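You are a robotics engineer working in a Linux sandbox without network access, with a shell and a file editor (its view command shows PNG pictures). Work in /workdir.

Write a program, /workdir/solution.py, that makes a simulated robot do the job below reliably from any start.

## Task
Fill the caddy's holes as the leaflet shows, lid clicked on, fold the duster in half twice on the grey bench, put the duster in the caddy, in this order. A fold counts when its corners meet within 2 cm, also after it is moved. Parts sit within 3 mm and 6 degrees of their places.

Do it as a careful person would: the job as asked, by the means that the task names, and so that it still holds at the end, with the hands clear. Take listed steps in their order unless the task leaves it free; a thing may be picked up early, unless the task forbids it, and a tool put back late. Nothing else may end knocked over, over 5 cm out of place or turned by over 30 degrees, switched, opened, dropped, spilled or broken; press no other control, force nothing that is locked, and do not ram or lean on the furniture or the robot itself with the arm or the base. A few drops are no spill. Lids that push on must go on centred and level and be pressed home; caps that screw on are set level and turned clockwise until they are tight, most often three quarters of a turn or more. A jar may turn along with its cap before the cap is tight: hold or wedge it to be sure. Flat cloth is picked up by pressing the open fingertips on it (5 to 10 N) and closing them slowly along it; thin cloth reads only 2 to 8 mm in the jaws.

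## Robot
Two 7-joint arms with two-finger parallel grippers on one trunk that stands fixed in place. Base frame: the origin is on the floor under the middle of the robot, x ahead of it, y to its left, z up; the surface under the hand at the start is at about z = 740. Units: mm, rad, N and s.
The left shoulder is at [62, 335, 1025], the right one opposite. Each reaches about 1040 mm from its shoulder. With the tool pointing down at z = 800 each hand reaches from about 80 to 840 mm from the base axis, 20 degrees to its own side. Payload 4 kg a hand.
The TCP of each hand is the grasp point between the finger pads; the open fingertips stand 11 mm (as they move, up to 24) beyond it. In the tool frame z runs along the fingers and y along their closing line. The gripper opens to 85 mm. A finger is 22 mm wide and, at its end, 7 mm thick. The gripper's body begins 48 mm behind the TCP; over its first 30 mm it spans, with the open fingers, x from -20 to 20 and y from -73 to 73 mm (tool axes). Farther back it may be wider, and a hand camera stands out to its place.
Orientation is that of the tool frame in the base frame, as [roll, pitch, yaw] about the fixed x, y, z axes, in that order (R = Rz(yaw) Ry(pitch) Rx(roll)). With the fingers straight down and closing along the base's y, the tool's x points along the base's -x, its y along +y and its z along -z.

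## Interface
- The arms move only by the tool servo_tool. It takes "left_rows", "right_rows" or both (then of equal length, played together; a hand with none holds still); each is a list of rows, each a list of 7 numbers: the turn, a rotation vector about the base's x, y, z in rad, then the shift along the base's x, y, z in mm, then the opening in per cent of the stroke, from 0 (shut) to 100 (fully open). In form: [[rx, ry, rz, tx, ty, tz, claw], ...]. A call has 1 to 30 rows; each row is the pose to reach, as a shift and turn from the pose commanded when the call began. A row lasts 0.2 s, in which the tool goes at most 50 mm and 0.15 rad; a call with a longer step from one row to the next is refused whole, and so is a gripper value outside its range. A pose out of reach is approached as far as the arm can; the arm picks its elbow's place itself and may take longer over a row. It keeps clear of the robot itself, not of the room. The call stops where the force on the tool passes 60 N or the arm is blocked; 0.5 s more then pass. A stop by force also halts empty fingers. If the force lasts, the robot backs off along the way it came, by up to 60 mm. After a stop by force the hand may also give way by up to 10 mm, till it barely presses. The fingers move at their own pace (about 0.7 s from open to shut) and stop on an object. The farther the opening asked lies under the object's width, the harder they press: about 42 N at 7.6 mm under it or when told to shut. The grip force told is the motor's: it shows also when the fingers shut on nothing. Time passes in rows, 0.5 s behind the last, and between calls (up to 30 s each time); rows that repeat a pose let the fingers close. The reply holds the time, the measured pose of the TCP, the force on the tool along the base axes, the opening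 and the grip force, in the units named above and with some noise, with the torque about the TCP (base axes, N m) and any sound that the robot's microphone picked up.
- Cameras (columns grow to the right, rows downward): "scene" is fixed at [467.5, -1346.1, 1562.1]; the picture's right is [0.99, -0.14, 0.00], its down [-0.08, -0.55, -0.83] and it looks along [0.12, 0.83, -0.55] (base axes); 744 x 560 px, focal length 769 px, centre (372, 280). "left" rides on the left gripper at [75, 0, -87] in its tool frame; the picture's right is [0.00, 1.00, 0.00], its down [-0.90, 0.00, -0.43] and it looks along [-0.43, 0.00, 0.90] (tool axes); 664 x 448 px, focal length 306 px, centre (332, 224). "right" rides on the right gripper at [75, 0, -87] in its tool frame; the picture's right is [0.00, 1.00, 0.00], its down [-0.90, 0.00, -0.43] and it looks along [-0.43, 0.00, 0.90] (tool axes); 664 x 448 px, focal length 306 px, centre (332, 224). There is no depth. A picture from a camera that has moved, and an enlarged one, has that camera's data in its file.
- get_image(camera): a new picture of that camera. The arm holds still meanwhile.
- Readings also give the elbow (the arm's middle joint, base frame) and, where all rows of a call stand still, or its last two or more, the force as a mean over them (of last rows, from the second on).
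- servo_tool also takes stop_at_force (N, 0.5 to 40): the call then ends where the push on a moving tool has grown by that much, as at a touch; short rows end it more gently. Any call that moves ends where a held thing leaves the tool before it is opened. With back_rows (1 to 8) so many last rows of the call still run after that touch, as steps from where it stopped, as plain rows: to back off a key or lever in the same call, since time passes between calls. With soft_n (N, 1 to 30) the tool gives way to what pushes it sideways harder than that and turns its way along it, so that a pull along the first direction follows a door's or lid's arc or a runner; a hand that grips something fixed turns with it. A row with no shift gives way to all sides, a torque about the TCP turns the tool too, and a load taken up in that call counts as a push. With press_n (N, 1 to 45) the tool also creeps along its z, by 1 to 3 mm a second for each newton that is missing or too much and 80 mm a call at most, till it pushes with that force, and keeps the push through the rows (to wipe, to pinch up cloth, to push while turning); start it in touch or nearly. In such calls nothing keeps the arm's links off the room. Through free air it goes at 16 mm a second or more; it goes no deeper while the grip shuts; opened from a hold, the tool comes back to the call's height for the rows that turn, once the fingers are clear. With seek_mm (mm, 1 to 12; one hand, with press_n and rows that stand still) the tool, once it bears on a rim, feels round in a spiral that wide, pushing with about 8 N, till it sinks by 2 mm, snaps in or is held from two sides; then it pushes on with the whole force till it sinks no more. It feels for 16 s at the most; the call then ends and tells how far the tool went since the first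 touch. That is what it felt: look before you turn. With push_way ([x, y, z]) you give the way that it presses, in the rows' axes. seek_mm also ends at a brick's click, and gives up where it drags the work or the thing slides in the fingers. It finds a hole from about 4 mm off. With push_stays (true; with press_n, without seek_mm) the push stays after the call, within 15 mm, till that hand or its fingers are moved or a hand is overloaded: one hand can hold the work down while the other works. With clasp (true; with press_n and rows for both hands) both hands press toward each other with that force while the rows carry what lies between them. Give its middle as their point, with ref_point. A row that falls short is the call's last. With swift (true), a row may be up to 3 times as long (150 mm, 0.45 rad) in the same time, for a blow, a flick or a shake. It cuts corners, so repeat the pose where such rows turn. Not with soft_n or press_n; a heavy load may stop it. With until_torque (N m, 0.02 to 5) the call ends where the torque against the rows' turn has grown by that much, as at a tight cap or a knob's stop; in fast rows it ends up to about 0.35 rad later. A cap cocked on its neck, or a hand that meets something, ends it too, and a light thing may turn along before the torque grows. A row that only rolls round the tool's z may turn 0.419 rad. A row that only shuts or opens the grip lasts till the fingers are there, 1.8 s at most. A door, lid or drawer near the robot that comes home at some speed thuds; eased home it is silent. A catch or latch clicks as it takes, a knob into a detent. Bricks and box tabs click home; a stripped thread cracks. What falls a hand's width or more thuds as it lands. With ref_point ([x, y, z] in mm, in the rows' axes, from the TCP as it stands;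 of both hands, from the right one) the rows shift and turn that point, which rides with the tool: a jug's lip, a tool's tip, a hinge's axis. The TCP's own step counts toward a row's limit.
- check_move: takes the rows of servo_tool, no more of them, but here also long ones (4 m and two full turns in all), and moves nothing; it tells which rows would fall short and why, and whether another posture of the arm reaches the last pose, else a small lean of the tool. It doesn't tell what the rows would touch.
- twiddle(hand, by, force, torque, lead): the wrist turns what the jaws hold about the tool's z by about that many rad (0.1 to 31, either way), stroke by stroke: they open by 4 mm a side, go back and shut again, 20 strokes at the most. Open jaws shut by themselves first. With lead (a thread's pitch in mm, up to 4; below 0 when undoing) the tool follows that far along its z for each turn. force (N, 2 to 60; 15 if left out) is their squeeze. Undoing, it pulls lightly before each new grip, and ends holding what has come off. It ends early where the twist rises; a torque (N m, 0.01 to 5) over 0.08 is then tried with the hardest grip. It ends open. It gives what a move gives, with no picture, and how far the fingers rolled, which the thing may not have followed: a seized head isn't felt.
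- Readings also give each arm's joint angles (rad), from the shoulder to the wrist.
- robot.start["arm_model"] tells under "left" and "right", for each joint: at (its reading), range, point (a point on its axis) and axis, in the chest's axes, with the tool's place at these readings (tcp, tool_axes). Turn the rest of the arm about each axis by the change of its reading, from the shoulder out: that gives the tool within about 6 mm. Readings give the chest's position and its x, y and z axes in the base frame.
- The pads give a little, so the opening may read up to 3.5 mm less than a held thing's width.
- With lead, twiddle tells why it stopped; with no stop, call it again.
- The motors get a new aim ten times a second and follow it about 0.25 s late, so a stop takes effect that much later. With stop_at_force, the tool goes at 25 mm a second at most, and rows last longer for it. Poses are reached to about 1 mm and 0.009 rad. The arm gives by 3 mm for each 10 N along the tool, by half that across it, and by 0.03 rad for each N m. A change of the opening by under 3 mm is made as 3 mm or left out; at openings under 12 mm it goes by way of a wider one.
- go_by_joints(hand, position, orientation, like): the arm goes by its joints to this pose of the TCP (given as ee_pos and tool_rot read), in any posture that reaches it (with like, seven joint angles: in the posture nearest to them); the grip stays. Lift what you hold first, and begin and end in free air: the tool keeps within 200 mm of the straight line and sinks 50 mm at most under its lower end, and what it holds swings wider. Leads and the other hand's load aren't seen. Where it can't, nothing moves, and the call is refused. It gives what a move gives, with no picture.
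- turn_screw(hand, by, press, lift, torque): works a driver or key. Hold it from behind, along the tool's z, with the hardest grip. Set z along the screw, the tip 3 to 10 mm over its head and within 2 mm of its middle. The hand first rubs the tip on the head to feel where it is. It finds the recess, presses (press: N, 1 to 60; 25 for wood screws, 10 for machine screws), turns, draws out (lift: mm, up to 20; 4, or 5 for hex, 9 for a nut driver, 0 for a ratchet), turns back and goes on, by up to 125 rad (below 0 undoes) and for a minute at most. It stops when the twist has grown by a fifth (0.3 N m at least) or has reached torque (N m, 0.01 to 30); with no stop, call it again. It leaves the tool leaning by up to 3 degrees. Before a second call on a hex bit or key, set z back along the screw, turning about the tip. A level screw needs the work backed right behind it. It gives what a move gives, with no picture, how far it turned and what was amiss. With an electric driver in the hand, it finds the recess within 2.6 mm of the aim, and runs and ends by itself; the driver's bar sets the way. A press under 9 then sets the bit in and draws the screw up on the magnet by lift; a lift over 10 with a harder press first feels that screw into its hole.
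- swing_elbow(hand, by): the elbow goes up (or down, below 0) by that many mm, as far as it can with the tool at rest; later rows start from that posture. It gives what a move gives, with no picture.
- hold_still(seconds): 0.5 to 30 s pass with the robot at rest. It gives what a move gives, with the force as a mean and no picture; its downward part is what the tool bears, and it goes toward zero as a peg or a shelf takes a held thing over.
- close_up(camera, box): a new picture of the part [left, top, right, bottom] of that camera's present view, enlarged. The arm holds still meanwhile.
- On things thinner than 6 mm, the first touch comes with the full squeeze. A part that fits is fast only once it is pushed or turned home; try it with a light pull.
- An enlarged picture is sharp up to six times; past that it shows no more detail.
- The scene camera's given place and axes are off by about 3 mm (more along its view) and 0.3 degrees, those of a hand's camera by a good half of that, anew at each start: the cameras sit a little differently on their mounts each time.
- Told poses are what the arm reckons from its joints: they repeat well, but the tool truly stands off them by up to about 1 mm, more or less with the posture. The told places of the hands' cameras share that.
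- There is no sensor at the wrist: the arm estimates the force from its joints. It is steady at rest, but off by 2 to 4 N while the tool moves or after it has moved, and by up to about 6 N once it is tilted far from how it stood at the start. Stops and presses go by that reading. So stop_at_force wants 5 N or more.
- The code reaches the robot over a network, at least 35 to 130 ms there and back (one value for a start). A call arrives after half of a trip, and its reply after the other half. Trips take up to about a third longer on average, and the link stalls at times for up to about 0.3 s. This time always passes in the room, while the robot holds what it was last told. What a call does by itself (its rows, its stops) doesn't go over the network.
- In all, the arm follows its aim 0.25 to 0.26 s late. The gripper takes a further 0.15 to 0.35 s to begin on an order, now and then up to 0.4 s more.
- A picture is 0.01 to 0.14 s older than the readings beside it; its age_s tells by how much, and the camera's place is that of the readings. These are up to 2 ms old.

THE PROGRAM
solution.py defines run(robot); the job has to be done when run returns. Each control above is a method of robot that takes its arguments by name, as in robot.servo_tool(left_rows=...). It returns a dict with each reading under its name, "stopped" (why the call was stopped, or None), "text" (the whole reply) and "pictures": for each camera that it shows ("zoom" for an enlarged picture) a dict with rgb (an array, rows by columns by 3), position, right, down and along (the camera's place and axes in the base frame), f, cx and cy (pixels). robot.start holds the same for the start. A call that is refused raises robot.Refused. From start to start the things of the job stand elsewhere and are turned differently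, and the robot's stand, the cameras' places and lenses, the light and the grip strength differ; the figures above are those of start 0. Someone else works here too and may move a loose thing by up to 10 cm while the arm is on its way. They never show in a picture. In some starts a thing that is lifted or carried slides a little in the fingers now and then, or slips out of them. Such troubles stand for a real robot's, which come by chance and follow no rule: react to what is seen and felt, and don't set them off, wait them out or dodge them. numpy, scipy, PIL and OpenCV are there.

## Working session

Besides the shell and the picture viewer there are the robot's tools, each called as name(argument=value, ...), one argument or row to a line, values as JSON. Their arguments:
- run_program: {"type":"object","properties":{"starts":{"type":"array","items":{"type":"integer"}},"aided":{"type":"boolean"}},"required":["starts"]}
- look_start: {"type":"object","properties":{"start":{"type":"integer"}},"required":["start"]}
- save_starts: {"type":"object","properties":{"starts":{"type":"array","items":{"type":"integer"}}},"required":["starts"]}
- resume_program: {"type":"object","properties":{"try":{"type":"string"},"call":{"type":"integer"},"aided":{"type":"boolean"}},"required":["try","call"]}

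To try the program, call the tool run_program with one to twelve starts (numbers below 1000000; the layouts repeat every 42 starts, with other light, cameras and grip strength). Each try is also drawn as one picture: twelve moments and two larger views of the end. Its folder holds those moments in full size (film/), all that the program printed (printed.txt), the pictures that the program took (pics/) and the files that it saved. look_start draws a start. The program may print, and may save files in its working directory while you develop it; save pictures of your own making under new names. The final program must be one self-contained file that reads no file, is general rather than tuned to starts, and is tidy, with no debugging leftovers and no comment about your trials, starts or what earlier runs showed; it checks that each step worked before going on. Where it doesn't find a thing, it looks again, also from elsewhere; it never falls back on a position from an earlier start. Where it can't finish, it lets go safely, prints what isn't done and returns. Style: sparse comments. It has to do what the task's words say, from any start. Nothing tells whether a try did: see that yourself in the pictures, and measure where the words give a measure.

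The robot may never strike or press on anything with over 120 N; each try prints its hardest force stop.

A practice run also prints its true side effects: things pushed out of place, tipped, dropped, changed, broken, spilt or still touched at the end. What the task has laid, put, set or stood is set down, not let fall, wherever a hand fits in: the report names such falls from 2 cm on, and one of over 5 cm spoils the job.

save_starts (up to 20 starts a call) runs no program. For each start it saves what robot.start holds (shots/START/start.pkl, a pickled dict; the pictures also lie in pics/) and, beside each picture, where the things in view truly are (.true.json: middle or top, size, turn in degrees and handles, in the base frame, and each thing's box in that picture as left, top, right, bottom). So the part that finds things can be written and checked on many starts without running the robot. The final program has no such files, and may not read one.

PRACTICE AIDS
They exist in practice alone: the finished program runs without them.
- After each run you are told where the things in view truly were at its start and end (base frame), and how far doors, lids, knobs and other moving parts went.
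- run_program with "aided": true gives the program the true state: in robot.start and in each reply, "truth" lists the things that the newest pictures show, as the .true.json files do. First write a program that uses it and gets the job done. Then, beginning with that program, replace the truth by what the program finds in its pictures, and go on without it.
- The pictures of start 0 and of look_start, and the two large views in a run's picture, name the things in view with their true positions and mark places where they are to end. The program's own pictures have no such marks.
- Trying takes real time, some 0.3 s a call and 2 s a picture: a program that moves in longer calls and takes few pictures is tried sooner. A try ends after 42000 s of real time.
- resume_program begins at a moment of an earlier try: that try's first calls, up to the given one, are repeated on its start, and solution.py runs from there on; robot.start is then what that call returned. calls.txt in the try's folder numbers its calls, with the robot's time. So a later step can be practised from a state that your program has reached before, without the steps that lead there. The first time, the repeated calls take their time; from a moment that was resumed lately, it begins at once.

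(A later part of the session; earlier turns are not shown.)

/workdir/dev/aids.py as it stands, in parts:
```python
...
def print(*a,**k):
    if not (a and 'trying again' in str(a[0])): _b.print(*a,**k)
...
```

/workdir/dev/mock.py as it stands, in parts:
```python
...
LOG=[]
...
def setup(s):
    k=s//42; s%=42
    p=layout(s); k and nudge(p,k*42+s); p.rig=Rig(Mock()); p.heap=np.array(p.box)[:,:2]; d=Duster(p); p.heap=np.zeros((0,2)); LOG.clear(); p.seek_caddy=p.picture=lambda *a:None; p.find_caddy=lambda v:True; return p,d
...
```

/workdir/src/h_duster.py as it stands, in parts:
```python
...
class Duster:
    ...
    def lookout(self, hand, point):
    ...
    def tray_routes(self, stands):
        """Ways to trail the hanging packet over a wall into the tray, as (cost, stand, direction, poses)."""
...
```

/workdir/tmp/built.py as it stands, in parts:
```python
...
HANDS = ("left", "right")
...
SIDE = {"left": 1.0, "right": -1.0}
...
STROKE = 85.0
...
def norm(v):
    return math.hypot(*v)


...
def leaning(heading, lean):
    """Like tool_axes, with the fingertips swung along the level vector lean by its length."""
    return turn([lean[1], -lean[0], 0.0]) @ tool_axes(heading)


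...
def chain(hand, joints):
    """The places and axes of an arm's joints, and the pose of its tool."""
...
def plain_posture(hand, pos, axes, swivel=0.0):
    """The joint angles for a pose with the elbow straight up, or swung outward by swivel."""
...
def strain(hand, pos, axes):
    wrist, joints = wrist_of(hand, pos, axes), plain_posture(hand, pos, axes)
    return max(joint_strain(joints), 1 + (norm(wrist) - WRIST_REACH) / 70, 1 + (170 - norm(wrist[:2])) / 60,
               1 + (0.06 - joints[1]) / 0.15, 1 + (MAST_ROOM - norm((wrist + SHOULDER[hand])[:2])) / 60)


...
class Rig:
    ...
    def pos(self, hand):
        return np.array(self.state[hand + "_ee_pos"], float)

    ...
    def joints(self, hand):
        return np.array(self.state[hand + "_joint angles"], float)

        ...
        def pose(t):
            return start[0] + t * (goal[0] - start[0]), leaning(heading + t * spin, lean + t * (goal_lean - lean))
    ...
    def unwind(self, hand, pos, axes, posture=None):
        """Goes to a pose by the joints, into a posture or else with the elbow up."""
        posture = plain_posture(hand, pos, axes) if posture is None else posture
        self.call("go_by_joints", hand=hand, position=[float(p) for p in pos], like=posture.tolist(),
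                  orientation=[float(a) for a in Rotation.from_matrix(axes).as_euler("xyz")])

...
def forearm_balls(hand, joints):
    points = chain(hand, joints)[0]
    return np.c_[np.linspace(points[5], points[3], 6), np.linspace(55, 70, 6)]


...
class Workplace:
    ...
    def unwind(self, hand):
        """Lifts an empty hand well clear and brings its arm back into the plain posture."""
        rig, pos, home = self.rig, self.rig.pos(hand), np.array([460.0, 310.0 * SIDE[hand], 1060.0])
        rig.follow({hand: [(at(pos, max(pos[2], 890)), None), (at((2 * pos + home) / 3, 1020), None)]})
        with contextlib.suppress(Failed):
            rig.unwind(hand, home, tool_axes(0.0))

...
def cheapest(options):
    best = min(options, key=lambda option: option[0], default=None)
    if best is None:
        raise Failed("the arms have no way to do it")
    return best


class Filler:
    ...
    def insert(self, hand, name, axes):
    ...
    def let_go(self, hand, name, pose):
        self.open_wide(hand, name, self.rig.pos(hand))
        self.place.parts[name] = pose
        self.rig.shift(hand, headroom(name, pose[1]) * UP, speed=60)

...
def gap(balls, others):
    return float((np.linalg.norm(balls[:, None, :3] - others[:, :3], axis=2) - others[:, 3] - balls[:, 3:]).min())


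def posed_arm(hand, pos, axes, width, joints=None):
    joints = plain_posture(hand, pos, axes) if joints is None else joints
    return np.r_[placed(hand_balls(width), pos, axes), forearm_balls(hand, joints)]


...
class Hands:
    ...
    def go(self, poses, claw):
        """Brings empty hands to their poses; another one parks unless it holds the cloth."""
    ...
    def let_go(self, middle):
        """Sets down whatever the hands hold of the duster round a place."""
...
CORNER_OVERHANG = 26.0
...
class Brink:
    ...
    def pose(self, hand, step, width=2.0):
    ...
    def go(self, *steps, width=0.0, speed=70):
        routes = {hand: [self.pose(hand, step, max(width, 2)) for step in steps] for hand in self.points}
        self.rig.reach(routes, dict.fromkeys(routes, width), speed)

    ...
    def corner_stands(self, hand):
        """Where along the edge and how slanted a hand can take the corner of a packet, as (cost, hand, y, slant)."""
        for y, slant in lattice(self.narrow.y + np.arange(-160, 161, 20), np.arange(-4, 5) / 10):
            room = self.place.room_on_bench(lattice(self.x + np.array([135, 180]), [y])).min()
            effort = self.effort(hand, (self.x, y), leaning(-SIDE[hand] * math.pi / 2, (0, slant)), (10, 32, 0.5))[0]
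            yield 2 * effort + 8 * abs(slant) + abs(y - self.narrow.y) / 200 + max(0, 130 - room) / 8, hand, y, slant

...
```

run_program(
  starts=[504,505,506,507,508,509,510,511,512,513,514,515],
)

```text
start 504: the program ran to its end; ended at 1183 s after 543 calls; force stops 0; side effects: none; picture: runs/106_start504/film.png
truly, at the start (base frame, mm): wooden caddy middle [636.0, -508.0, 757.0], turned 107.0 degrees; blue polish can middle [537.0, 139.0, 761.0], turned -89.0 degrees; white lime stick middle [609.0, 179.0, 768.0], turned -94.0 degrees; red rouge bar middle [495.0, 212.0, 771.0], turned 20.0 degrees; dabbing brush middle [505.0, -45.0, 781.0], turned -101.0 degrees; can lid middle [566.0, -152.0, 745.0], turned 11.0 degrees; duster middle [702.0, 186.0, 761.0], its own corners [[737.0, 286.0, 741.0], [699.0, 215.0, 740.0], [616.0, 69.0, 741.0], [686.0, 90.0, 760.0]], 21% lying open; grey bench top [775.0, -130.0, 740.0], turned -90.0 degrees; caddy top [596.0, -520.0, 746.0], turned 107.0 degrees
truly, at the end (base frame, mm): wooden caddy middle [636.0, -508.0, 757.0], turned 107.0 degrees; blue polish can middle [766.0, -545.0, 767.0], turned -148.0 degrees; white lime stick middle [747.0, -483.0, 774.0], turned -167.0 degrees; red rouge bar middle [731.0, -433.0, 777.0], turned -74.0 degrees; dabbing brush middle [718.0, -388.0, 787.0], turned 152.0 degrees; can lid middle [766.0, -545.0, 786.0], turned -2.0 degrees; duster middle [602.0, -508.0, 748.0], its own corners [[642.0, -419.0, 748.0], [648.0, -420.0, 747.0], [649.0, -430.0, 751.0], [646.0, -420.0, 753.0]], 27% lying open; grey bench top [775.0, -130.0, 740.0], turned -90.0 degrees; caddy top [596.0, -520.0, 746.0], turned 107.0 degrees
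the fingers met something at the can; trying again

start 505: the program ran to its end; ended at 3979 s after 1803 calls; force stops 0; side effects: none; picture: runs/106_start505/film.png
truly, at the start (base frame, mm): wooden caddy middle [483.0, -292.0, 757.0], turned -150.0 degrees; blue polish can middle [358.0, 429.0, 761.0], turned 18.0 degrees; white lime stick middle [307.0, -53.0, 768.0], turned 26.0 degrees; red rouge bar middle [380.0, 207.0, 771.0], turned 18.0 degrees; dabbing brush middle [380.0, 87.0, 781.0], turned -98.0 degrees; can lid middle [354.0, 290.0, 745.0], turned 33.0 degrees; duster middle [529.0, 172.0, 762.0], its own corners [[542.0, 270.0, 741.0], [531.0, 190.0, 740.0], [505.0, 30.0, 741.0], [576.0, 129.0, 741.0]], 21% lying open; grey bench top [575.0, -130.0, 740.0], turned -90.0 degrees; caddy top [504.0, -328.0, 746.0], turned -150.0 degrees; leaflet middle [790.0, -214.0, 873.0], turned -90.0 degrees
truly, at the end (base frame, mm): wooden caddy middle [481.0, -290.0, 757.0], turned -149.0 degrees; blue polish can middle [488.0, -156.0, 767.0], turned -41.0 degrees; white lime stick middle [431.0, -189.0, 774.0], turned 12.0 degrees; red rouge bar middle [386.0, -215.0, 777.0], turned 31.0 degrees; dabbing brush middle [346.0, -239.0, 787.0], turned -127.0 degrees; can lid middle [488.0, -156.0, 786.0], turned 18.0 degrees; duster middle [506.0, -315.0, 748.0], its own corners [[527.0, -221.0, 753.0], [539.0, -220.0, 753.0], [535.0, -218.0, 752.0], [537.0, -218.0, 747.0]], 27% lying open; grey bench top [575.0, -130.0, 740.0], turned -90.0 degrees; caddy top [503.0, -327.0, 746.0], turned -149.0 degrees
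the duster's edge did not come into the jaws; trying again
the duster is not in the jaws; trying again
the robot refused go_by_joints; trying again

start 506: the program ran to its end; ended at 1398 s after 639 calls; force stops 0; side effects: none; picture: runs/106_start506/film.png
truly, at the start (base frame, mm): wooden caddy middle [628.0, -341.0, 757.0], turned -178.0 degrees; blue polish can middle [524.0, -48.0, 761.0], turned 97.0 degrees; white lime stick middle [684.0, 277.0, 768.0], turned -94.0 degrees; red rouge bar middle [575.0, 357.0, 771.0], turned -164.0 degrees; dabbing brush middle [646.0, -140.0, 781.0], turned -38.0 degrees; can lid middle [688.0, 94.0, 745.0], turned -174.0 degrees; duster middle [768.0, 284.0, 762.0], its own corners [[802.0, 367.0, 741.0], [785.0, 285.0, 741.0], [783.0, 143.0, 741.0], [695.0, 224.0, 777.0]], 23% lying open; grey bench top [825.0, -30.0, 740.0], turned -90.0 degrees; caddy top [629.0, -383.0, 746.0], turned -178.0 degrees
truly, at the end (base frame, mm): wooden caddy middle [624.0, -342.0, 757.0], turned -178.0 degrees; blue polish can middle [693.0, -227.0, 767.0], turned 134.0 degrees; white lime stick middle [627.0, -229.0, 774.0], turned -122.0 degrees; red rouge bar middle [577.0, -232.0, 777.0], turned -88.0 degrees; dabbing brush middle [529.0, -233.0, 787.0], turned -51.0 degrees; can lid middle [693.0, -227.0, 786.0], turned 148.0 degrees; duster middle [627.0, -374.0, 749.0], its own corners [[694.0, -303.0, 748.0], [693.0, -305.0, 747.0], [695.0, -302.0, 757.0], [701.0, -303.0, 749.0]], 26% lying open; grey bench top [825.0, -30.0, 740.0], turned -90.0 degrees; caddy top [626.0, -384.0, 746.0], turned -178.0 degrees
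the load left the fingers; trying again
the load left the fingers; trying again

start 507: the program ran to its end; ended at 1108 s after 474 calls; force stops 0; side effects: none; picture: runs/106_start507/film.png
truly, at the start (base frame, mm): wooden caddy middle [450.0, -322.0, 757.0], turned -63.0 degrees; blue polish can middle [492.0, 36.0, 761.0], turned -165.0 degrees; white lime stick middle [416.0, 9.0, 768.0], turned -13.0 degrees; red rouge bar middle [379.0, 295.0, 771.0], turned -24.0 degrees; dabbing brush middle [316.0, 66.0, 781.0], turned -57.0 degrees; can lid middle [271.0, 341.0, 745.0], turned -16.0 degrees; duster middle [559.0, 255.0, 759.0], its own corners [[562.0, 352.0, 741.0], [559.0, 275.0, 740.0], [546.0, 114.0, 741.0], [571.0, 152.0, 770.0]], 18% lying open; grey bench top [575.0, -80.0, 740.0], turned -90.0 degrees; caddy top [488.0, -303.0, 746.0], turned -63.0 degrees; leaflet middle [801.0, 1.0, 873.0], turned -90.0 degrees
truly, at the end (base frame, mm): wooden caddy middle [450.0, -322.0, 757.0], turned -63.0 degrees; blue polish can middle [316.0, -308.0, 767.0], turned 131.0 degrees; white lime stick middle [345.0, -366.0, 774.0], turned -120.0 degrees; red rouge bar middle [369.0, -412.0, 777.0], turned 117.0 degrees; dabbing brush middle [390.0, -454.0, 787.0], turned -180.0 degrees; can lid middle [316.0, -308.0, 786.0], turned -6.0 degrees; duster middle [471.0, -285.0, 748.0], its own corners [[374.0, -263.0, 748.0], [377.0, -268.0, 754.0], [378.0, -263.0, 754.0], [376.0, -262.0, 747.0]], 27% lying open; grey bench top [575.0, -80.0, 740.0], turned -90.0 degrees; caddy top [488.0, -303.0, 746.0], turned -63.0 degrees
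the load left the fingers; trying again
the load left the fingers; trying again
the load left the fingers; trying again
the bar is not in the jaws; trying again
the load left the fingers; trying again

start 508: the program ran to its end; ended at 779 s after 369 calls; force stops 0; side effects: none; picture: runs/106_start508/film.png
truly, at the start (base frame, mm): wooden caddy middle [634.0, -503.0, 757.0], turned -108.0 degrees; blue polish can middle [481.0, -99.0, 761.0], turned 99.0 degrees; white lime stick middle [486.0, 37.0, 768.0], turned 179.0 degrees; red rouge bar middle [405.0, -40.0, 771.0], turned 70.0 degrees; dabbing brush middle [422.0, -107.0, 781.0], turned 86.0 degrees; can lid middle [472.0, 186.0, 745.0], turned -57.0 degrees; duster middle [658.0, 51.0, 763.0], its own corners [[698.0, 135.0, 741.0], [663.0, 59.0, 741.0], [596.0, -84.0, 741.0], [603.0, 71.0, 749.0]], 19% lying open; grey bench top [725.0, -180.0, 740.0], turned -90.0 degrees; caddy top [674.0, -516.0, 746.0], turned -108.0 degrees; leaflet middle [853.0, -110.0, 873.0], turned -94.0 degrees
truly, at the end (base frame, mm): wooden caddy middle [635.0, -504.0, 757.0], turned -109.0 degrees; blue polish can middle [551.0, -397.0, 767.0], turned 91.0 degrees; white lime stick middle [530.0, -460.0, 774.0], turned -155.0 degrees; red rouge bar middle [515.0, -509.0, 777.0], turned -109.0 degrees; dabbing brush middle [499.0, -553.0, 787.0], turned -53.0 degrees; can lid middle [551.0, -397.0, 786.0], turned -31.0 degrees; duster middle [690.0, -510.0, 749.0], its own corners [[770.0, -467.0, 756.0], [778.0, -476.0, 755.0], [779.0, -468.0, 756.0], [784.0, -466.0, 750.0]], 27% lying open; grey bench top [725.0, -180.0, 740.0], turned -90.0 degrees; caddy top [675.0, -518.0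, 746.0], turned -109.0 degrees

start 509: the program ran to its end; ended at 824 s after 382 calls; force stops 0; side effects: none; picture: runs/106_start509/film.png
truly, at the start (base frame, mm): wooden caddy middle [559.0, -522.0, 757.0], turned 161.0 degrees; blue polish can middle [435.0, -125.0, 761.0], turned 12.0 degrees; white lime stick middle [447.0, -248.0, 768.0], turned 166.0 degrees; red rouge bar middle [406.0, 65.0, 771.0], turned 19.0 degrees; dabbing brush middle [371.0, -206.0, 781.0], turned -175.0 degrees; can lid middle [479.0, -22.0, 745.0], turned -36.0 degrees; duster middle [637.0, 156.0, 760.0], its own corners [[661.0, 252.0, 741.0], [633.0, 173.0, 741.0], [598.0, 20.0, 741.0], [677.0, 135.0, 741.0]], 21% lying open; grey bench top [675.0, -180.0, 740.0], turned -90.0 degrees; caddy top [546.0, -562.0, 746.0], turned 161.0 degrees
truly, at the end (base frame, mm): wooden caddy middle [557.0, -523.0, 757.0], turned 161.0 degrees; blue polish can middle [664.0, -440.0, 767.0], turned 6.0 degrees; white lime stick middle [601.0, -418.0, 774.0], turned 132.0 degrees; red rouge bar middle [552.0, -402.0, 777.0], turned -19.0 degrees; dabbing brush middle [508.0, -387.0, 787.0], turned 150.0 degrees; can lid middle [664.0, -440.0, 786.0], turned -85.0 degrees; duster middle [554.0, -552.0, 748.0], its own corners [[647.0, -513.0, 748.0], [649.0, -513.0, 747.0], [643.0, -520.0, 750.0], [646.0, -513.0, 749.0]], 27% lying open; grey bench top [675.0, -180.0, 740.0], turned -90.0 degrees; caddy top [544.0, -563.0, 746.0], turned 161.0 degrees

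start 510: the program ran to its end; ended at 774 s after 374 calls; force stops 0; side effects: none; picture: runs/106_start510/film.png
truly, at the start (base frame, mm): wooden caddy middle [544.0, -472.0, 757.0], turned -138.0 degrees; blue polish can middle [639.0, -86.0, 761.0], turned -46.0 degrees; white lime stick middle [558.0, -36.0, 768.0], turned -86.0 degrees; red rouge bar middle [445.0, 159.0, 771.0], turned 41.0 degrees; dabbing brush middle [457.0, 225.0, 781.0], turned -139.0 degrees; can lid middle [477.0, 288.0, 745.0], turned 11.0 degrees; duster middle [643.0, 153.0, 757.0], its own corners [[673.0, 258.0, 741.0], [668.0, 159.0, 741.0], [592.0, 7.0, 741.0], [685.0, 153.0, 762.0]], 22% lying open; grey bench top [675.0, -130.0, 740.0], turned -90.0 degrees; caddy top [572.0, -504.0, 746.0], turned -138.0 degrees; leaflet middle [882.0, -220.0, 873.0], turned -100.0 degrees
truly, at the end (base frame, mm): wooden caddy middle [542.0, -470.0, 757.0], turned -138.0 degrees; blue polish can middle [523.0, -336.0, 767.0], turned -64.0 degrees; white lime stick middle [473.0, -381.0, 774.0], turned -75.0 degrees; red rouge bar middle [436.0, -414.0, 777.0], turned 41.0 degrees; dabbing brush middle [401.0, -445.0, 788.0], turned -142.0 degrees; can lid middle [523.0, -336.0, 786.0], turned 142.0 degrees; duster middle [575.0, -500.0, 750.0], its own corners [[583.0, -401.0, 749.0], [581.0, -397.0, 747.0], [582.0, -397.0, 747.0], [579.0, -398.0, 748.0]], 27% lying open; grey bench top [675.0, -130.0, 740.0], turned -90.0 degrees; caddy top [570.0, -502.0, 746.0], turned -138.0 degrees

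start 511: the program ran to its end; ended at 917 s after 441 calls; force stops 0; side effects: none; picture: runs/106_start511/film.png
truly, at the start (base frame, mm): wooden caddy middle [493.0, -414.0, 757.0], turned -164.0 degrees; blue polish can middle [334.0, 116.0, 761.0], turned 107.0 degrees; white lime stick middle [461.0, -137.0, 768.0], turned -14.0 degrees; red rouge bar middle [380.0, 276.0, 771.0], turned -34.0 degrees; dabbing brush middle [376.0, -99.0, 781.0], turned -1.0 degrees; can lid middle [369.0, 415.0, 745.0], turned 121.0 degrees; duster middle [570.0, 265.0, 757.0], its own corners [[623.0, 346.0, 741.0], [584.0, 273.0, 741.0], [461.0, 146.0, 741.0], [591.0, 267.0, 779.0]], 21% lying open; grey bench top [625.0, -30.0, 740.0], turned -90.0 degrees; caddy top [505.0, -454.0, 746.0], turned -164.0 degrees; leaflet middle [838.0, -156.0, 873.0], turned -81.0 degrees
truly, at the end (base frame, mm): wooden caddy middle [493.0, -414.0, 757.0], turned -164.0 degrees; blue polish can middle [532.0, -284.0, 767.0], turned 17.0 degrees; white lime stick middle [469.0, -303.0, 774.0], turned -29.0 degrees; red rouge bar middle [420.0, -317.0, 777.0], turned -73.0 degrees; dabbing brush middle [375.0, -331.0, 787.0], turned -14.0 degrees; can lid middle [532.0, -284.0, 786.0], turned -163.0 degrees; duster middle [516.0, -463.0, 748.0], its own corners [[608.0, -507.0, 749.0], [599.0, -508.0, 750.0], [604.0, -510.0, 747.0], [603.0, -504.0, 748.0]], 27% lying open; grey bench top [625.0, -30.0, 740.0], turned -90.0 degrees; caddy top [505.0, -454.0, 746.0], turned -164.0 degrees
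the load left the fingers; trying again
the load left the fingers; trying again

start 512: the program ran to its end; ended at 1014 s after 483 calls; force stops 0; side effects: none; picture: runs/106_start512/film.png
truly, at the start (base frame, mm): wooden caddy middle [673.0, -374.0, 757.0], turned -180.0 degrees; blue polish can middle [559.0, 162.0, 761.0], turned -110.0 degrees; white lime stick middle [607.0, -133.0, 768.0], turned -119.0 degrees; red rouge bar middle [453.0, 275.0, 771.0], turned -61.0 degrees; dabbing brush middle [571.0, 250.0, 781.0], turned -39.0 degrees; can lid middle [460.0, 192.0, 745.0], turned 54.0 degrees; duster middle [729.0, 212.0, 756.0], its own corners [[771.0, 301.0, 741.0], [754.0, 225.0, 741.0], [745.0, 74.0, 741.0], [690.0, 184.0, 768.0]], 27% lying open; grey bench top [775.0, -80.0, 740.0], turned -90.0 degrees; caddy top [673.0, -416.0, 746.0], turned -180.0 degrees
truly, at the end (base frame, mm): wooden caddy middle [673.0, -374.0, 757.0], turned -180.0 degrees; blue polish can middle [746.0, -261.0, 767.0], turned -109.0 degrees; white lime stick middle [680.0, -261.0, 774.0], turned -134.0 degrees; red rouge bar middle [629.0, -261.0, 777.0], turned -90.0 degrees; dabbing brush middle [582.0, -262.0, 787.0], turned -114.0 degrees; can lid middle [746.0, -261.0, 786.0], turned -6.0 degrees; duster middle [688.0, -403.0, 748.0], its own corners [[757.0, -336.0, 748.0], [760.0, -335.0, 747.0], [757.0, -340.0, 752.0], [754.0, -332.0, 748.0]], 26% lying open; grey bench top [775.0, -80.0, 740.0], turned -90.0 degrees; caddy top [673.0, -416.0, 746.0], turned -180.0 degrees
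the duster's edge did not come into the jaws; trying again

start 513: the program ran to its end; ended at 2720 s after 1475 calls; force stops 0; side effects: none; picture: runs/106_start513/film.png
truly, at the start (base frame, mm): wooden caddy middle [483.0, -251.0, 757.0], turned -87.0 degrees; blue polish can middle [348.0, 57.0, 761.0], turned -163.0 degrees; white lime stick middle [497.0, -37.0, 768.0], turned 73.0 degrees; red rouge bar middle [359.0, 214.0, 771.0], turned 29.0 degrees; dabbing brush middle [322.0, 408.0, 781.0], turned 83.0 degrees; can lid middle [352.0, 298.0, 745.0], turned -135.0 degrees; duster middle [532.0, 301.0, 761.0], its own corners [[612.0, 407.0, 741.0], [559.0, 329.0, 741.0], [394.0, 231.0, 741.0], [544.0, 284.0, 760.0]], 23% lying open; grey bench top [575.0, -30.0, 740.0], turned -90.0 degrees; caddy top [525.0, -249.0, 746.0], turned -87.0 degrees; leaflet middle [817.0, -118.0, 873.0], turned -91.0 degrees
truly, at the end (base frame, mm): wooden caddy middle [483.0, -251.0, 757.0], turned -87.0 degrees; blue polish can middle [367.0, -184.0, 767.0], turned -158.0 degrees; white lime stick middle [370.0, -250.0, 774.0], turned 136.0 degrees; red rouge bar middle [373.0, -300.0, 777.0], turned 94.0 degrees; dabbing brush middle [376.0, -347.0, 788.0], turned 147.0 degrees; can lid middle [367.0, -184.0, 786.0], turned -117.0 degrees; duster middle [293.0, 99.0, 743.0], its own corners [[192.0, 104.0, 738.0], [193.0, 95.0, 741.0], [188.0, 106.0, 740.0], [192.0, 105.0, 739.0]], 27% lying open; grey bench top [575.0, -30.0, 740.0], turned -90.0 degrees; caddy top [525.0, -248.0, 746.0], turned -87.0 degrees
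 hand did not reach its place; trying again
the left hand did not reach its place; trying again
the left hand did not reach its place; trying again
the left hand did not reach its place; trying again
the left hand did not reach its place; trying again
the left hand did not reach its place; trying again
the left hand did not reach its place; trying again
the left hand did not reach its place; trying again
the left hand did not reach its place; trying again
the left hand did not reach its place; trying again
the left hand did not reach its place; trying again
the left hand did not reach its place; trying again
the left hand did not reach its place; trying again
the left hand did not reach its place; trying again
the left hand did not reach its place; trying again
the left hand did not reach its place; trying again
the left hand did not reach its place; trying again
the left hand did not reach its place; trying again
the left hand did not reach its place; trying again
the left hand did not reach its place; trying again
the left hand did not reach its place; trying again
the left hand did not reach its place; trying again
the left hand did not reach its place; trying again
the left hand did not reach its place; trying again
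the left hand did not reach its place; trying again
the left hand did not reach its place; trying again
the left hand did not reach its place; trying again
the left hand did not reach its place; trying again
the left hand did not reach its place; trying again
the left hand did not reach its place; trying again
the left hand did not reach its place; trying again
the left hand did not reach its place; trying again
the left hand did not reach its place; trying again
the left hand did not reach its place; trying again
the left hand did not reach its place; trying again
the left hand did not reach its place; trying again
the left hand did not reach its place; trying again
the left hand did not reach its place; trying again
the left hand did not reach its place; trying again
the left hand did not reach its place; trying again
the left hand did not reach its place; trying again
the left hand did not reach its place; trying again
the left hand did not reach its place; trying again
the left hand did not reach its place; trying again
the left hand did not reach its place; trying again
the left hand did not reach its place; trying again
Stopping: the duster could not be folded and put away.
Not done: the duster does not lie folded twice in the caddy.

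start 514: the program ran to its end; ended at 869 s after 414 calls; force stops 0; side effects: none; picture: runs/106_start514/film.png
truly, at the start (base frame, mm): wooden caddy middle [654.0, -453.0, 757.0], turned 87.0 degrees; blue polish can middle [428.0, 384.0, 761.0], turned -20.0 degrees; white lime stick middle [541.0, -124.0, 768.0], turned 54.0 degrees; red rouge bar middle [452.0, 267.0, 771.0], turned -150.0 degrees; dabbing brush middle [408.0, 97.0, 781.0], turned -88.0 degrees; can lid middle [499.0, 81.0, 745.0], turned 154.0 degrees; duster middle [650.0, 277.0, 759.0], its own corners [[697.0, 363.0, 741.0], [665.0, 270.0, 741.0], [554.0, 155.0, 741.0], [669.0, 221.0, 750.0]], 23% lying open; grey bench top [675.0, -30.0, 740.0], turned -90.0 degrees; caddy top [612.0, -450.0, 746.0], turned 87.0 degrees
truly, at the end (base frame, mm): wooden caddy middle [654.0, -453.0, 757.0], turned 87.0 degrees; blue polish can middle [761.0, -533.0, 767.0], turned -113.0 degrees; white lime stick middle [766.0, -468.0, 774.0], turned -9.0 degrees; red rouge bar middle [770.0, -417.0, 777.0], turned 177.0 degrees; dabbing brush middle [772.0, -370.0, 787.0], turned 177.0 degrees; can lid middle [761.0, -533.0, 786.0], turned 105.0 degrees; duster middle [620.0, -432.0, 748.0], its own corners [[699.0, -376.0, 748.0], [707.0, -378.0, 747.0], [698.0, -383.0, 750.0], [695.0, -372.0, 748.0]], 27% lying open; grey bench top [675.0, -30.0, 740.0], turned -90.0 degrees; caddy top [612.0, -450.0, 746.0], turned 87.0 degrees

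start 515: the program ran to its end; ended at 1075 s after 497 calls; force stops 0; side effects: none; picture: runs/106_start515/film.png
truly, at the start (base frame, mm): wooden caddy middle [623.0, -336.0, 757.0], turned -152.0 degrees; blue polish can middle [489.0, 292.0, 761.0], turned -112.0 degrees; white lime stick middle [608.0, 70.0, 768.0], turned -74.0 degrees; red rouge bar middle [627.0, 180.0, 771.0], turned 127.0 degrees; dabbing brush middle [608.0, -61.0, 781.0], turned 82.0 degrees; can lid middle [528.0, 115.0, 745.0], turned 37.0 degrees; duster middle [718.0, 151.0, 758.0], its own corners [[773.0, 247.0, 741.0], [733.0, 174.0, 740.0], [662.0, 22.0, 741.0], [628.0, 80.0, 741.0]], 25% lying open; grey bench top [775.0, -130.0, 740.0], turned -90.0 degrees; caddy top [643.0, -373.0, 746.0], turned -152.0 degrees
truly, at the end (base frame, mm): wooden caddy middle [624.0, -337.0, 757.0], turned -152.0 degrees; blue polish can middle [636.0, -202.0, 767.0], turned -114.0 degrees; white lime stick middle [578.0, -233.0, 774.0], turned -75.0 degrees; red rouge bar middle [533.0, -258.0, 777.0], turned 118.0 degrees; dabbing brush middle [490.0, -280.0, 787.0], turned 80.0 degrees; can lid middle [636.0, -202.0, 786.0], turned 36.0 degrees; duster middle [648.0, -365.0, 749.0], its own corners [[668.0, -269.0, 751.0], [675.0, -266.0, 747.0], [679.0, -268.0, 747.0], [671.0, -268.0, 748.0]], 27% lying open; grey bench top [775.0, -130.0, 740.0], turned -90.0 degrees; caddy top [643.0, -373.0, 746.0], turned -152.0 degrees
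```

```bash
cd /workdir && tar cf keep/106.tar runs/106_start513/pics runs/106_start505/pics && cat > tmp/g.py <<'E'
import sys,json,numpy as np
for l in sys.stdin:
    if l.strip():
        n,k=l.split(None,1); k=np.array(json.loads(k)); print(n,'%.1f'%np.linalg.norm(k[:,None]-k,axis=2).max(),end=' | ')
E
python3 tmp/g.py <<'E'
504 [[642.0, -419.0, 748.0], [648.0, -420.0, 747.0], [649.0, -430.0, 751.0], [646.0, -420.0, 753.0]]
505 [[527.0, -221.0, 753.0], [539.0, -220.0, 753.0], [535.0, -218.0, 752.0], [537.0, -218.0, 747.0]]
506 [[694.0, -303.0, 748.0], [693.0, -305.0, 747.0], [695.0, -302.0, 757.0], [701.0, -303.0, 749.0]]
507 [[374.0, -263.0, 748.0], [377.0, -268.0, 754.0], [378.0, -263.0, 754.0], [376.0, -262.0, 747.0]]
508 [[770.0, -467.0, 756.0], [778.0, -476.0, 755.0], [779.0, -468.0, 756.0], [784.0, -466.0, 750.0]]
509 [[647.0, -513.0, 748.0], [649.0, -513.0, 747.0], [643.0, -520.0, 750.0], [646.0, -513.0, 749.0]]
510 [[583.0, -401.0, 749.0], [581.0, -397.0, 747.0], [582.0, -397.0, 747.0], [579.0, -398.0, 748.0]]
511 [[608.0, -507.0, 749.0], [599.0, -508.0, 750.0], [604.0, -510.0, 747.0], [603.0, -504.0, 748.0]]
512 [[757.0, -336.0, 748.0], [760.0, -335.0, 747.0], [757.0, -340.0, 752.0], [754.0, -332.0, 748.0]]
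514 [[699.0, -376.0, 748.0], [707.0, -378.0, 747.0], [698.0, -383.0, 750.0], [695.0, -372.0, 748.0]]
515 [[668.0, -269.0, 751.0], [675.0, -266.0, 747.0], [679.0, -268.0, 747.0], [671.0, -268.0, 748.0]]
E
echo; uniq -c runs/106_start513/printed.txt; ls runs/106_start513; sed -n '395,470p' runs/106_start513/calls.txt | cut -c1-200
```

```text
504 13.4 | 505 12.0 | 506 10.6 | 507 9.3 | 508 15.3 | 509 9.7 | 510 5.1 | 511 9.1 | 512 9.4 | 514 13.5 | 515 11.7 | 
      3 no hand gets at the duster; trying again
      1 the hands did not reach their places; trying again
     46 the left hand did not reach its place; trying again
      1 Stopping: the duster could not be folded and put away.
      1 Not done: the duster does not lie folded twice in the caddy.
calls.txt
film
film.png
pics
printed.txt
solution.py
395 782.3 s servo_tool
396 783.5 s servo_tool
397 786.6 s servo_tool
398 786.7 s get_image
399 791.1 s servo_tool
400 793.2 s swing_elbow
401 796.8 s servo_tool
402 796.8 s get_image
403 796.9 s get_image
404 797.0 s close_up
405 797.0 s close_up
406 797.9 s servo_tool
407 798.7 s servo_tool
408 798.7 s get_image
409 798.8 s get_image
410 798.9 s close_up
411 798.9 s close_up
412 799.9 s servo_tool
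413 800.6 s servo_tool
414 800.6 s get_image
415 800.7 s get_image
416 800.8 s close_up
417 800.9 s close_up
418 804.7 s servo_tool
419 807.8 s servo_tool
420 808.9 s servo_tool
421 810.1 s servo_tool
422 822.2 s servo_tool
423 824.1 s servo_tool
424 828.5 s servo_tool
425 829.9 s servo_tool
426 831.0 s servo_tool
427 832.2 s servo_tool
428 833.3 s servo_tool
429 834.5 s servo_tool
430 837.0 s servo_tool
431 841.0 s servo_tool
432 845.5 s servo_tool
433 846.6 s servo_tool
434 849.6 s servo_tool
435 849.6 s get_image
436 854.2 s servo_tool
437 857.6 s servo_tool
438 857.6 s get_image
439 857.7 s get_image
440 857.8 s close_up
441 857.8 s close_up
442 861.8 s servo_tool
443 864.9 s servo_tool
444 866.0 s servo_tool
445 867.2 s servo_tool
446 877.1 s servo_tool
447 878.5 s servo_tool
448 882.9 s servo_tool
449 884.0 s servo_tool
450 885.1 s servo_tool
451 886.3 s servo_tool
452 887.5 s servo_tool
453 888.6 s servo_tool
454 889.7 s servo_tool
455 892.3 s servo_tool
456 896.3 s servo_tool
457 900.8 s servo_tool
458 902.1 s servo_tool
459 905.5 s servo_tool
460 905.5 s get_image
461 909.9 s servo_tool
462 912.9 s servo_tool
463 912.9 s get_image
464 913.0 s get_image
465 913.1 s close_up
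466 913.1 s close_up
467 916.7 s servo_tool
468 919.7 s servo_tool
469 920.9 s servo_tool
470 922.0 s servo_tool
```

View /workdir/runs/106_start513/film.png

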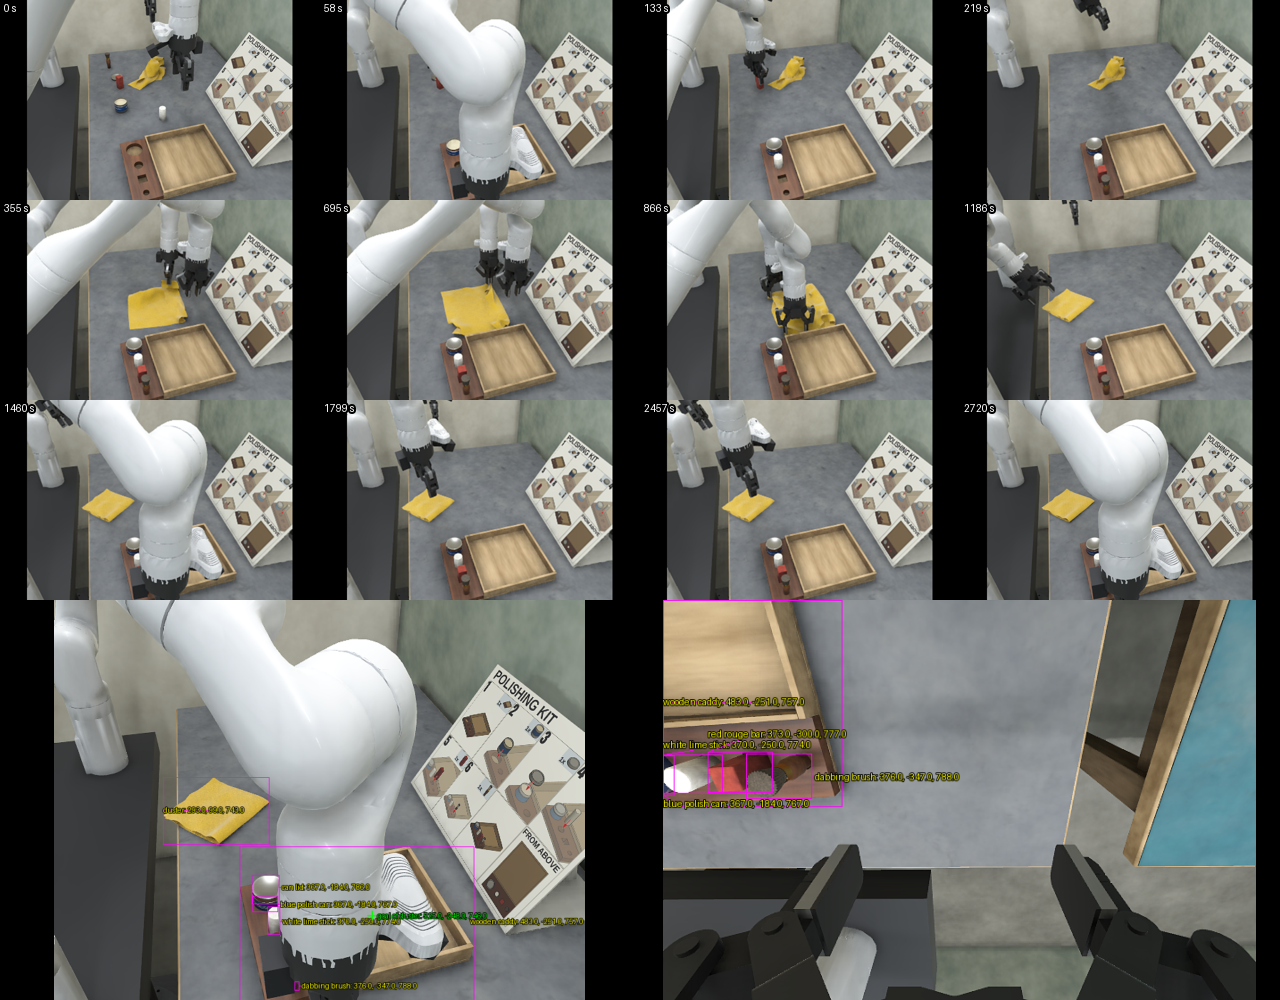

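```bash
cd /workdir && awk '$2>1150 && $2<1300' runs/106_start513/calls.txt | tr '\n' ';'; echo; cat dev/mock.py; sed -n 1,12p tmp/m1.py | cut -c1-200
```

```text
563 1151.6 s servo_tool;564 1151.6 s get_image;565 1151.7 s get_image;566 1151.8 s close_up;567 1151.9 s close_up;568 1155.1 s servo_tool;569 1158.2 s servo_tool;570 1158.3 s get_image;571 1158.3 s close_up;572 1161.5 s servo_tool;573 1161.5 s get_image;574 1165.7 s servo_tool;575 1169.5 s servo_tool;576 1170.6 s servo_tool;577 1171.8 s servo_tool;578 1178.4 s servo_tool;579 1180.8 s servo_tool;580 1181.8 s servo_tool;581 1184.4 s go_by_joints;582 1186.1 s servo_tool;583 1186.2 s close_up;584 1187.8 s servo_tool;585 1189.9 s servo_tool;586 1192.5 s servo_tool;587 1193.7 s servo_tool;588 1195.6 s servo_tool;589 1197.7 s servo_tool;590 1200.4 s servo_tool;591 1203.7 s servo_tool;592 1205.7 s servo_tool;593 1208.2 s servo_tool;594 1210.5 s servo_tool;595 1212.4 s servo_tool;596 1215.2 s servo_tool;597 1218.1 s swing_elbow;598 1218.8 s servo_tool;599 1220.9 s servo_tool;600 1225.7 s go_by_joints;601 1228.6 s servo_tool;602 1229.3 s servo_tool;603 1230.5 s swing_elbow;604 1232.0 s servo_tool;605 1233.3 s servo_tool;606 1235.9 s servo_tool;607 1236.7 s servo_tool;608 1237.5 s servo_tool;609 1238.7 s swing_elbow;610 1242.0 s servo_tool;611 1243.9 s servo_tool;612 1245.7 s servo_tool;613 1248.0 s servo_tool;614 1250.0 s servo_tool;615 1254.4 s servo_tool;616 1255.2 s swing_elbow;617 1256.0 s servo_tool;618 1257.5 s servo_tool;619 1261.5 s go_by_joints;620 1264.4 s servo_tool;621 1265.2 s servo_tool;622 1266.2 s swing_elbow;623 1266.9 s servo_tool;624 1268.4 s servo_tool;625 1271.2 s swing_elbow;626 1273.8 s servo_tool;627 1274.5 s servo_tool;628 1275.3 s servo_tool;629 1278.6 s servo_tool;630 1279.8 s servo_tool;631 1282.3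 s servo_tool;632 1284.6 s servo_tool;633 1286.6 s servo_tool;634 1288.9 s servo_tool;635 1289.7 s swing_elbow;636 1290.5 s servo_tool;637 1291.8 s servo_tool;638 1295.7 s go_by_joints;639 1298.7 s servo_tool;
import os; os.environ['OPENBLAS_NUM_THREADS']='1'
import sys; sys.path.insert(0,'/workdir/dev')
import env
from env import *
LOG=[]
def _note(*a): LOG.append(' '.join('%.2f'%x if isinstance(x,float) else str(x) for x in a))
env.note=_note; env.dev_say=env.dev_passes=env.cnote=env.zoom_scene=env.tipinfo=lambda *a:None
Rig.call=env._call0
class Mock:
    class Refused(Exception): pass
    def __init__(s):
        s.j={h:plain_posture(h,*PARK[h]) for h in HANDS}; s.w={h:85. for h in HANDS}; s.t=0; s.start=s.state(); s.worst=0; s.gap=999
    def state(s):
        d={'stopped':None,'clock':s.t,'text':''}
        for h in HANDS:
            _,_,p,R=chain(h,s.j[h]); d.update({h+'_ee_pos':p,h+'_tool_rot':Rotation.from_matrix(R).as_euler('xyz'),h+'_width':s.w[h],h+'_ft_force':[0,0,0],h+'_joint angles':s.j[h]})
        u=unit(d['right_ee_pos']-d['left_ee_pos']); d['left_ft_force']=3*u; d['right_ft_force']=-3*u
        return d
    def servo_tool(s,**a):
        for h in HANDS:
            if h+'_rows' in a:
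                _,_,p,R=chain(h,s.j[h]); rows=np.array(a[h+'_rows']); n=len(rows)
                assert np.linalg.norm(np.diff(np.r_[np.zeros((1,3)),rows[:,3:6]],axis=0),axis=1).max()<=50
                js=rehearse(h,s.j[h],[(p+r[3:6],turn(r[:3])@R) for r in rows]); s.j[h]=js[-1]; s.w[h]=max(2,rows[-1,6]*.85); w,k=max((joint_strain(np.r_[j[:5],max(abs(j[5]),.3),j[6]]),k) for k,j in enumerate(js)); s.worst=max(s.worst,w)
                mast=min(np.linalg.norm(forearm_balls(h,j)[:,:2],axis=1).min() for j in js); sing=min(abs(j[5]) for j in js); s.j1=min(getattr(s,'j1',9),min(j[1] for j in js))
                if w>1.35 or mast<93 or sing<0.12:
                    import traceback; st=[f'{f.name}:{f.lineno}' for f in traceback.extract_stack() if 'g_brink' in f.filename or 'h_duster' in f.filename][-2:]
                    LOG.append(f'HARD {h[0]} {w:.1f} m{mast:.0f} s{sing:.2f} {k}/{n} {js[k]} '+' '.join(st))
        s.t+=.5+.2*n
        return s.state()
    def swing_elbow(s,hand,by): s.j[hand]=plain_posture(hand,*chain(hand,s.j[hand])[2:]); return s.state()
    def go_by_joints(s,hand,like,**k): s.j[hand]=np.array(like); return s.state()
def outline_of(poly):
    o=Outline.__new__(Outline); P=np.array(list(poly)+[poly[0]],float)[:,:2]
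    if cv2.contourArea(P.astype(np.float32),True)<0: P=P[::-1]
    run=np.r_[0,np.cumsum(np.linalg.norm(np.diff(P,axis=0),axis=1))]
    o.points=np.stack([np.interp(np.arange(0,run[-1],2),run,a) for a in P.T],1)
    m=cv2.moments(o.points.astype(np.float32)); o.area=m['m00']; o.middle=np.array([m['m10'],m['m01']])/o.area; o.whole=True; o.lies_open=o.area>.52*312**2
    def tip(i):
        (_,b,_),(_,a,_)=o.arm(i,-4,-44),o.arm(i,4,44); ang=(bearing(b)-bearing(a))%(2*math.pi)
        return Tip(o.points[i],bearing(-a-b),1+2*abs(ang-math.pi/2),i)
    o.tip=tip; o.spill=lambda i:1; o.crease=lambda *a:.2
    return o
def rect(f,a,b): return out_of(f,[(a,b),(-a,b),(-a,-b),(a,-b)])
def setup(s):
    k=s//42; s%=42
    p=layout(s); k and nudge(p,k*42+s); p.rig=Rig(Mock()); p.heap=np.array(p.box)[:,:2]; d=Duster(p); p.heap=np.zeros((0,2)); LOG.clear(); p.seek_caddy=p.picture=lambda *a:None; p.find_caddy=lambda v:True; return p,d
def nudge(p,seed):
    r=np.random.default_rng(seed); old=p.caddy
    while True:
        c=old+at(r.uniform(60,100)*way(r.uniform(0.5,2.6)),r.uniform(-.3,.3)); K=out_of(c,lattice((-113,0,113),(-155,0,155)))
        if p.bench_margin(K).min()>5 and p.leaflet_distance(np.c_[K,np.full(9,750)]).min()>5: return p.set_caddy(c)
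        if r.random()<.01: return
import sys; sys.path.insert(0,'/workdir/dev')
from mock import *
import time
env.dev_glance=env.dev_held=lambda *a:None
BX=[0]
class FO:
    def __init__(s,p): s.points=np.array([[BX[0]-24,p[1]+k] for k in range(-60,60,4)])
    def corner(s,c,w): return c[:2]
    def dog_ears(s,c): return EARS
EARS=[]
def one(s):
    t0=time.time(); p,d=setup(s); stage='lay'; t1=time.time()-t0; b=d.brink; r=p.rig.robot; W=[]; J=[]
```

```bash
cd /workdir && cat > tmp/m3.py <<'E'
import sys; sys.path.insert(0,'/workdir/dev')
from mock import *
np.set_printoptions(precision=2,suppress=True,linewidth=200)
env.dev_glance=env.dev_held=lambda *a:None
for s in (9,1,3,18,39):
    p,d=setup(s); b=d.brink
    st=[cheapest(b.corner_stands(h)) for h in HANDS]
    stand=cheapest(d.tray_routes(st))[1]; print(s,b.x,b.narrow.y,[tuple(np.round(x[i],2) for i in (0,2,3)) for x in st],stand[1])
    hand,y,slant=stand[1:]
    b.upright = {hand: leaning(-SIDE[hand] * math.pi / 2, (0, slant))}; b.points = {hand: np.array([b.x - CORNER_OVERHANG, y])}
    high=b.pose(hand,(30,150,0.5),STROKE); p.rig.unwind(hand,*high,plain_posture(hand,*high,0.3)); print(p.rig.joints(hand))
    b.go((-15,35,0.5),width=STROKE); print(p.rig.joints(hand))
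    f,low=26*math.sin(.5),-26*math.cos(.5)
    for step in (f-22,25,.5),(f-14,low-8,.5),(f-2,low-16,.5):
        b.go(step,width=85); j=p.rig.joints(hand); P=chain(hand,j)[0]; print(j,p.rig.pos(hand),'wrist',P[5],'elbow',P[3],np.linalg.norm(forearm_balls(hand,j)[:,:2],axis=1).min())
    d.hands.let_go(d.square[:2]); d.middle=np.array([b.x+80,y]); LOG.clear()
    L={h:d.lookout(h,d.middle) for h in HANDS}; print({h:(l[0],strain(h,*l)) for h,l in L.items()}, gap(*[posed_arm(h,*L[h],85) for h in HANDS]))
    try: d.hands.go(L,STROKE); print('ok')
    except Failed as e: print(e,LOG[-3:])
E
python3 tmp/m3.py 2>&1 | sed 's/np.float64//g'
```

```text
9 215.0 0 [((2.58), (0.0), (0.3)), ((0.74), (100.0), (0.0))] right
[ 1.08  0.54 -0.57  1.81  0.91  1.1  -0.54]
[ 1.25  0.75 -0.48  1.91  1.1   0.96 -0.91]
[ 1.25  0.77 -0.46  1.92  1.13  0.94 -0.93] [211.66 100.   794.71] wrist [  63.28  100.   1066.32] elbow [ 152.    -51.66 1327.16] 106.31438443889718
[ 1.17  0.86 -0.44  1.92  1.19  0.8  -0.93] [222.47 100.   742.85] wrist [ 101.94  100.   1027.92] elbow [ 183.22  -35.75 1299.72] 138.84482725830122
[ 1.15  0.86 -0.44  1.91  1.2   0.79 -0.9 ] [234.47 100.   742.85] wrist [ 113.94  100.   1027.92] elbow [ 190.25  -38.73 1299.66] 148.0343076744316
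{'left': (array([  65.7 ,  284.99, 1012.78]), (1.9809784319594979)), 'right': (array([ 277.51,   18.98, 1023.04]), (0.7679789399710444))} 241.63950477561542
ok
1 215.0 0 [((2.58), (0.0), (0.3)), ((0.74), (100.0), (0.0))] right
[ 1.08  0.54 -0.57  1.81  0.91  1.1  -0.54]
[ 1.25  0.75 -0.48  1.91  1.1   0.96 -0.91]
[ 1.25  0.77 -0.46  1.92  1.13  0.94 -0.93] [211.66 100.   794.71] wrist [  63.28  100.   1066.32] elbow [ 152.    -51.66 1327.16] 106.31438443889718
[ 1.17  0.86 -0.44  1.92  1.19  0.8  -0.93] [222.47 100.   742.85] wrist [ 101.94  100.   1027.92] elbow [ 183.22  -35.75 1299.72] 138.84482725830122
[ 1.15  0.86 -0.44  1.91  1.2   0.79 -0.9 ] [234.47 100.   742.85] wrist [ 113.94  100.   1027.92] elbow [ 190.25  -38.73 1299.66] 148.0343076744316
{'left': (array([  65.7 ,  284.99, 1012.78]), (1.9809784319594979)), 'right': (array([ 277.51,   18.98, 1023.04]), (0.7679789399710444))} 241.63950477561542
ok
3 215.0 0 [((1.51), (-60.0), (0.1)), ((0.74), (100.0), (0.0))] right
[ 1.08  0.54 -0.57  1.81  0.91  1.1  -0.54]
[ 1.25  0.75 -0.48  1.91  1.1   0.96 -0.91]
[ 1.25  0.77 -0.46  1.92  1.13  0.94 -0.93] [211.66 100.   794.71] wrist [  63.28  100.   1066.32] elbow [ 152.    -51.66 1327.16] 106.31438443889718
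[ 1.17  0.86 -0.44  1.92  1.19  0.8  -0.93] [222.47 100.   742.85] wrist [ 101.94  100.   1027.92] elbow [ 183.22  -35.75 1299.72] 138.84482725830122
[ 1.15  0.86 -0.44  1.91  1.2   0.79 -0.9 ] [234.47 100.   742.85] wrist [ 113.94  100.   1027.92] elbow [ 190.25  -38.73 1299.66] 148.0343076744316
{'left': (array([  65.7 ,  284.99, 1012.78]), (1.9809784319594979)), 'right': (array([ 277.51,   18.98, 1023.04]), (0.7679789399710444))} 241.63950477561542
ok
18 215.0 0 [((0.74), (-100.0), (0.0)), ((0.74), (100.0), (0.0))] right
[ 1.08  0.54 -0.57  1.81  0.91  1.1  -0.54]
[ 1.25  0.75 -0.48  1.91  1.1   0.96 -0.91]
[ 1.25  0.77 -0.46  1.92  1.13  0.94 -0.93] [211.66 100.   794.71] wrist [  63.28  100.   1066.32] elbow [ 152.    -51.66 1327.16] 106.31438443889718
[ 1.17  0.86 -0.44  1.92  1.19  0.8  -0.93] [222.47 100.   742.85] wrist [ 101.94  100.   1027.92] elbow [ 183.22  -35.75 1299.72] 138.84482725830122
[ 1.15  0.86 -0.44  1.91  1.2   0.79 -0.9 ] [234.47 100.   742.85] wrist [ 113.94  100.   1027.92] elbow [ 190.25  -38.73 1299.66] 148.0343076744316
{'left': (array([  65.7 ,  284.99, 1012.78]), (1.9809784319594979)), 'right': (array([ 277.51,   18.98, 1023.04]), (0.7679789399710444))} 241.63950477561542
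ok
39 215.0 0 [((0.74), (-100.0), (0.0)), ((0.74), (100.0), (0.0))] right
[ 1.08  0.54 -0.57  1.81  0.91  1.1  -0.54]
[ 1.25  0.75 -0.48  1.91  1.1   0.96 -0.91]
[ 1.25  0.77 -0.46  1.92  1.13  0.94 -0.93] [211.66 100.   794.71] wrist [  63.28  100.   1066.32] elbow [ 152.    -51.66 1327.16] 106.31438443889718
[ 1.17  0.86 -0.44  1.92  1.19  0.8  -0.93] [222.47 100.   742.85] wrist [ 101.94  100.   1027.92] elbow [ 183.22  -35.75 1299.72] 138.84482725830122
[ 1.15  0.86 -0.44  1.91  1.2   0.79 -0.9 ] [234.47 100.   742.85] wrist [ 113.94  100.   1027.92] elbow [ 190.25  -38.73 1299.66] 148.0343076744316
{'left': (array([  65.7 ,  284.99, 1012.78]), (1.9809784319594979)), 'right': (array([ 277.51,   18.98, 1023.04]), (0.7679789399710444))} 241.63950477561542
ok
```

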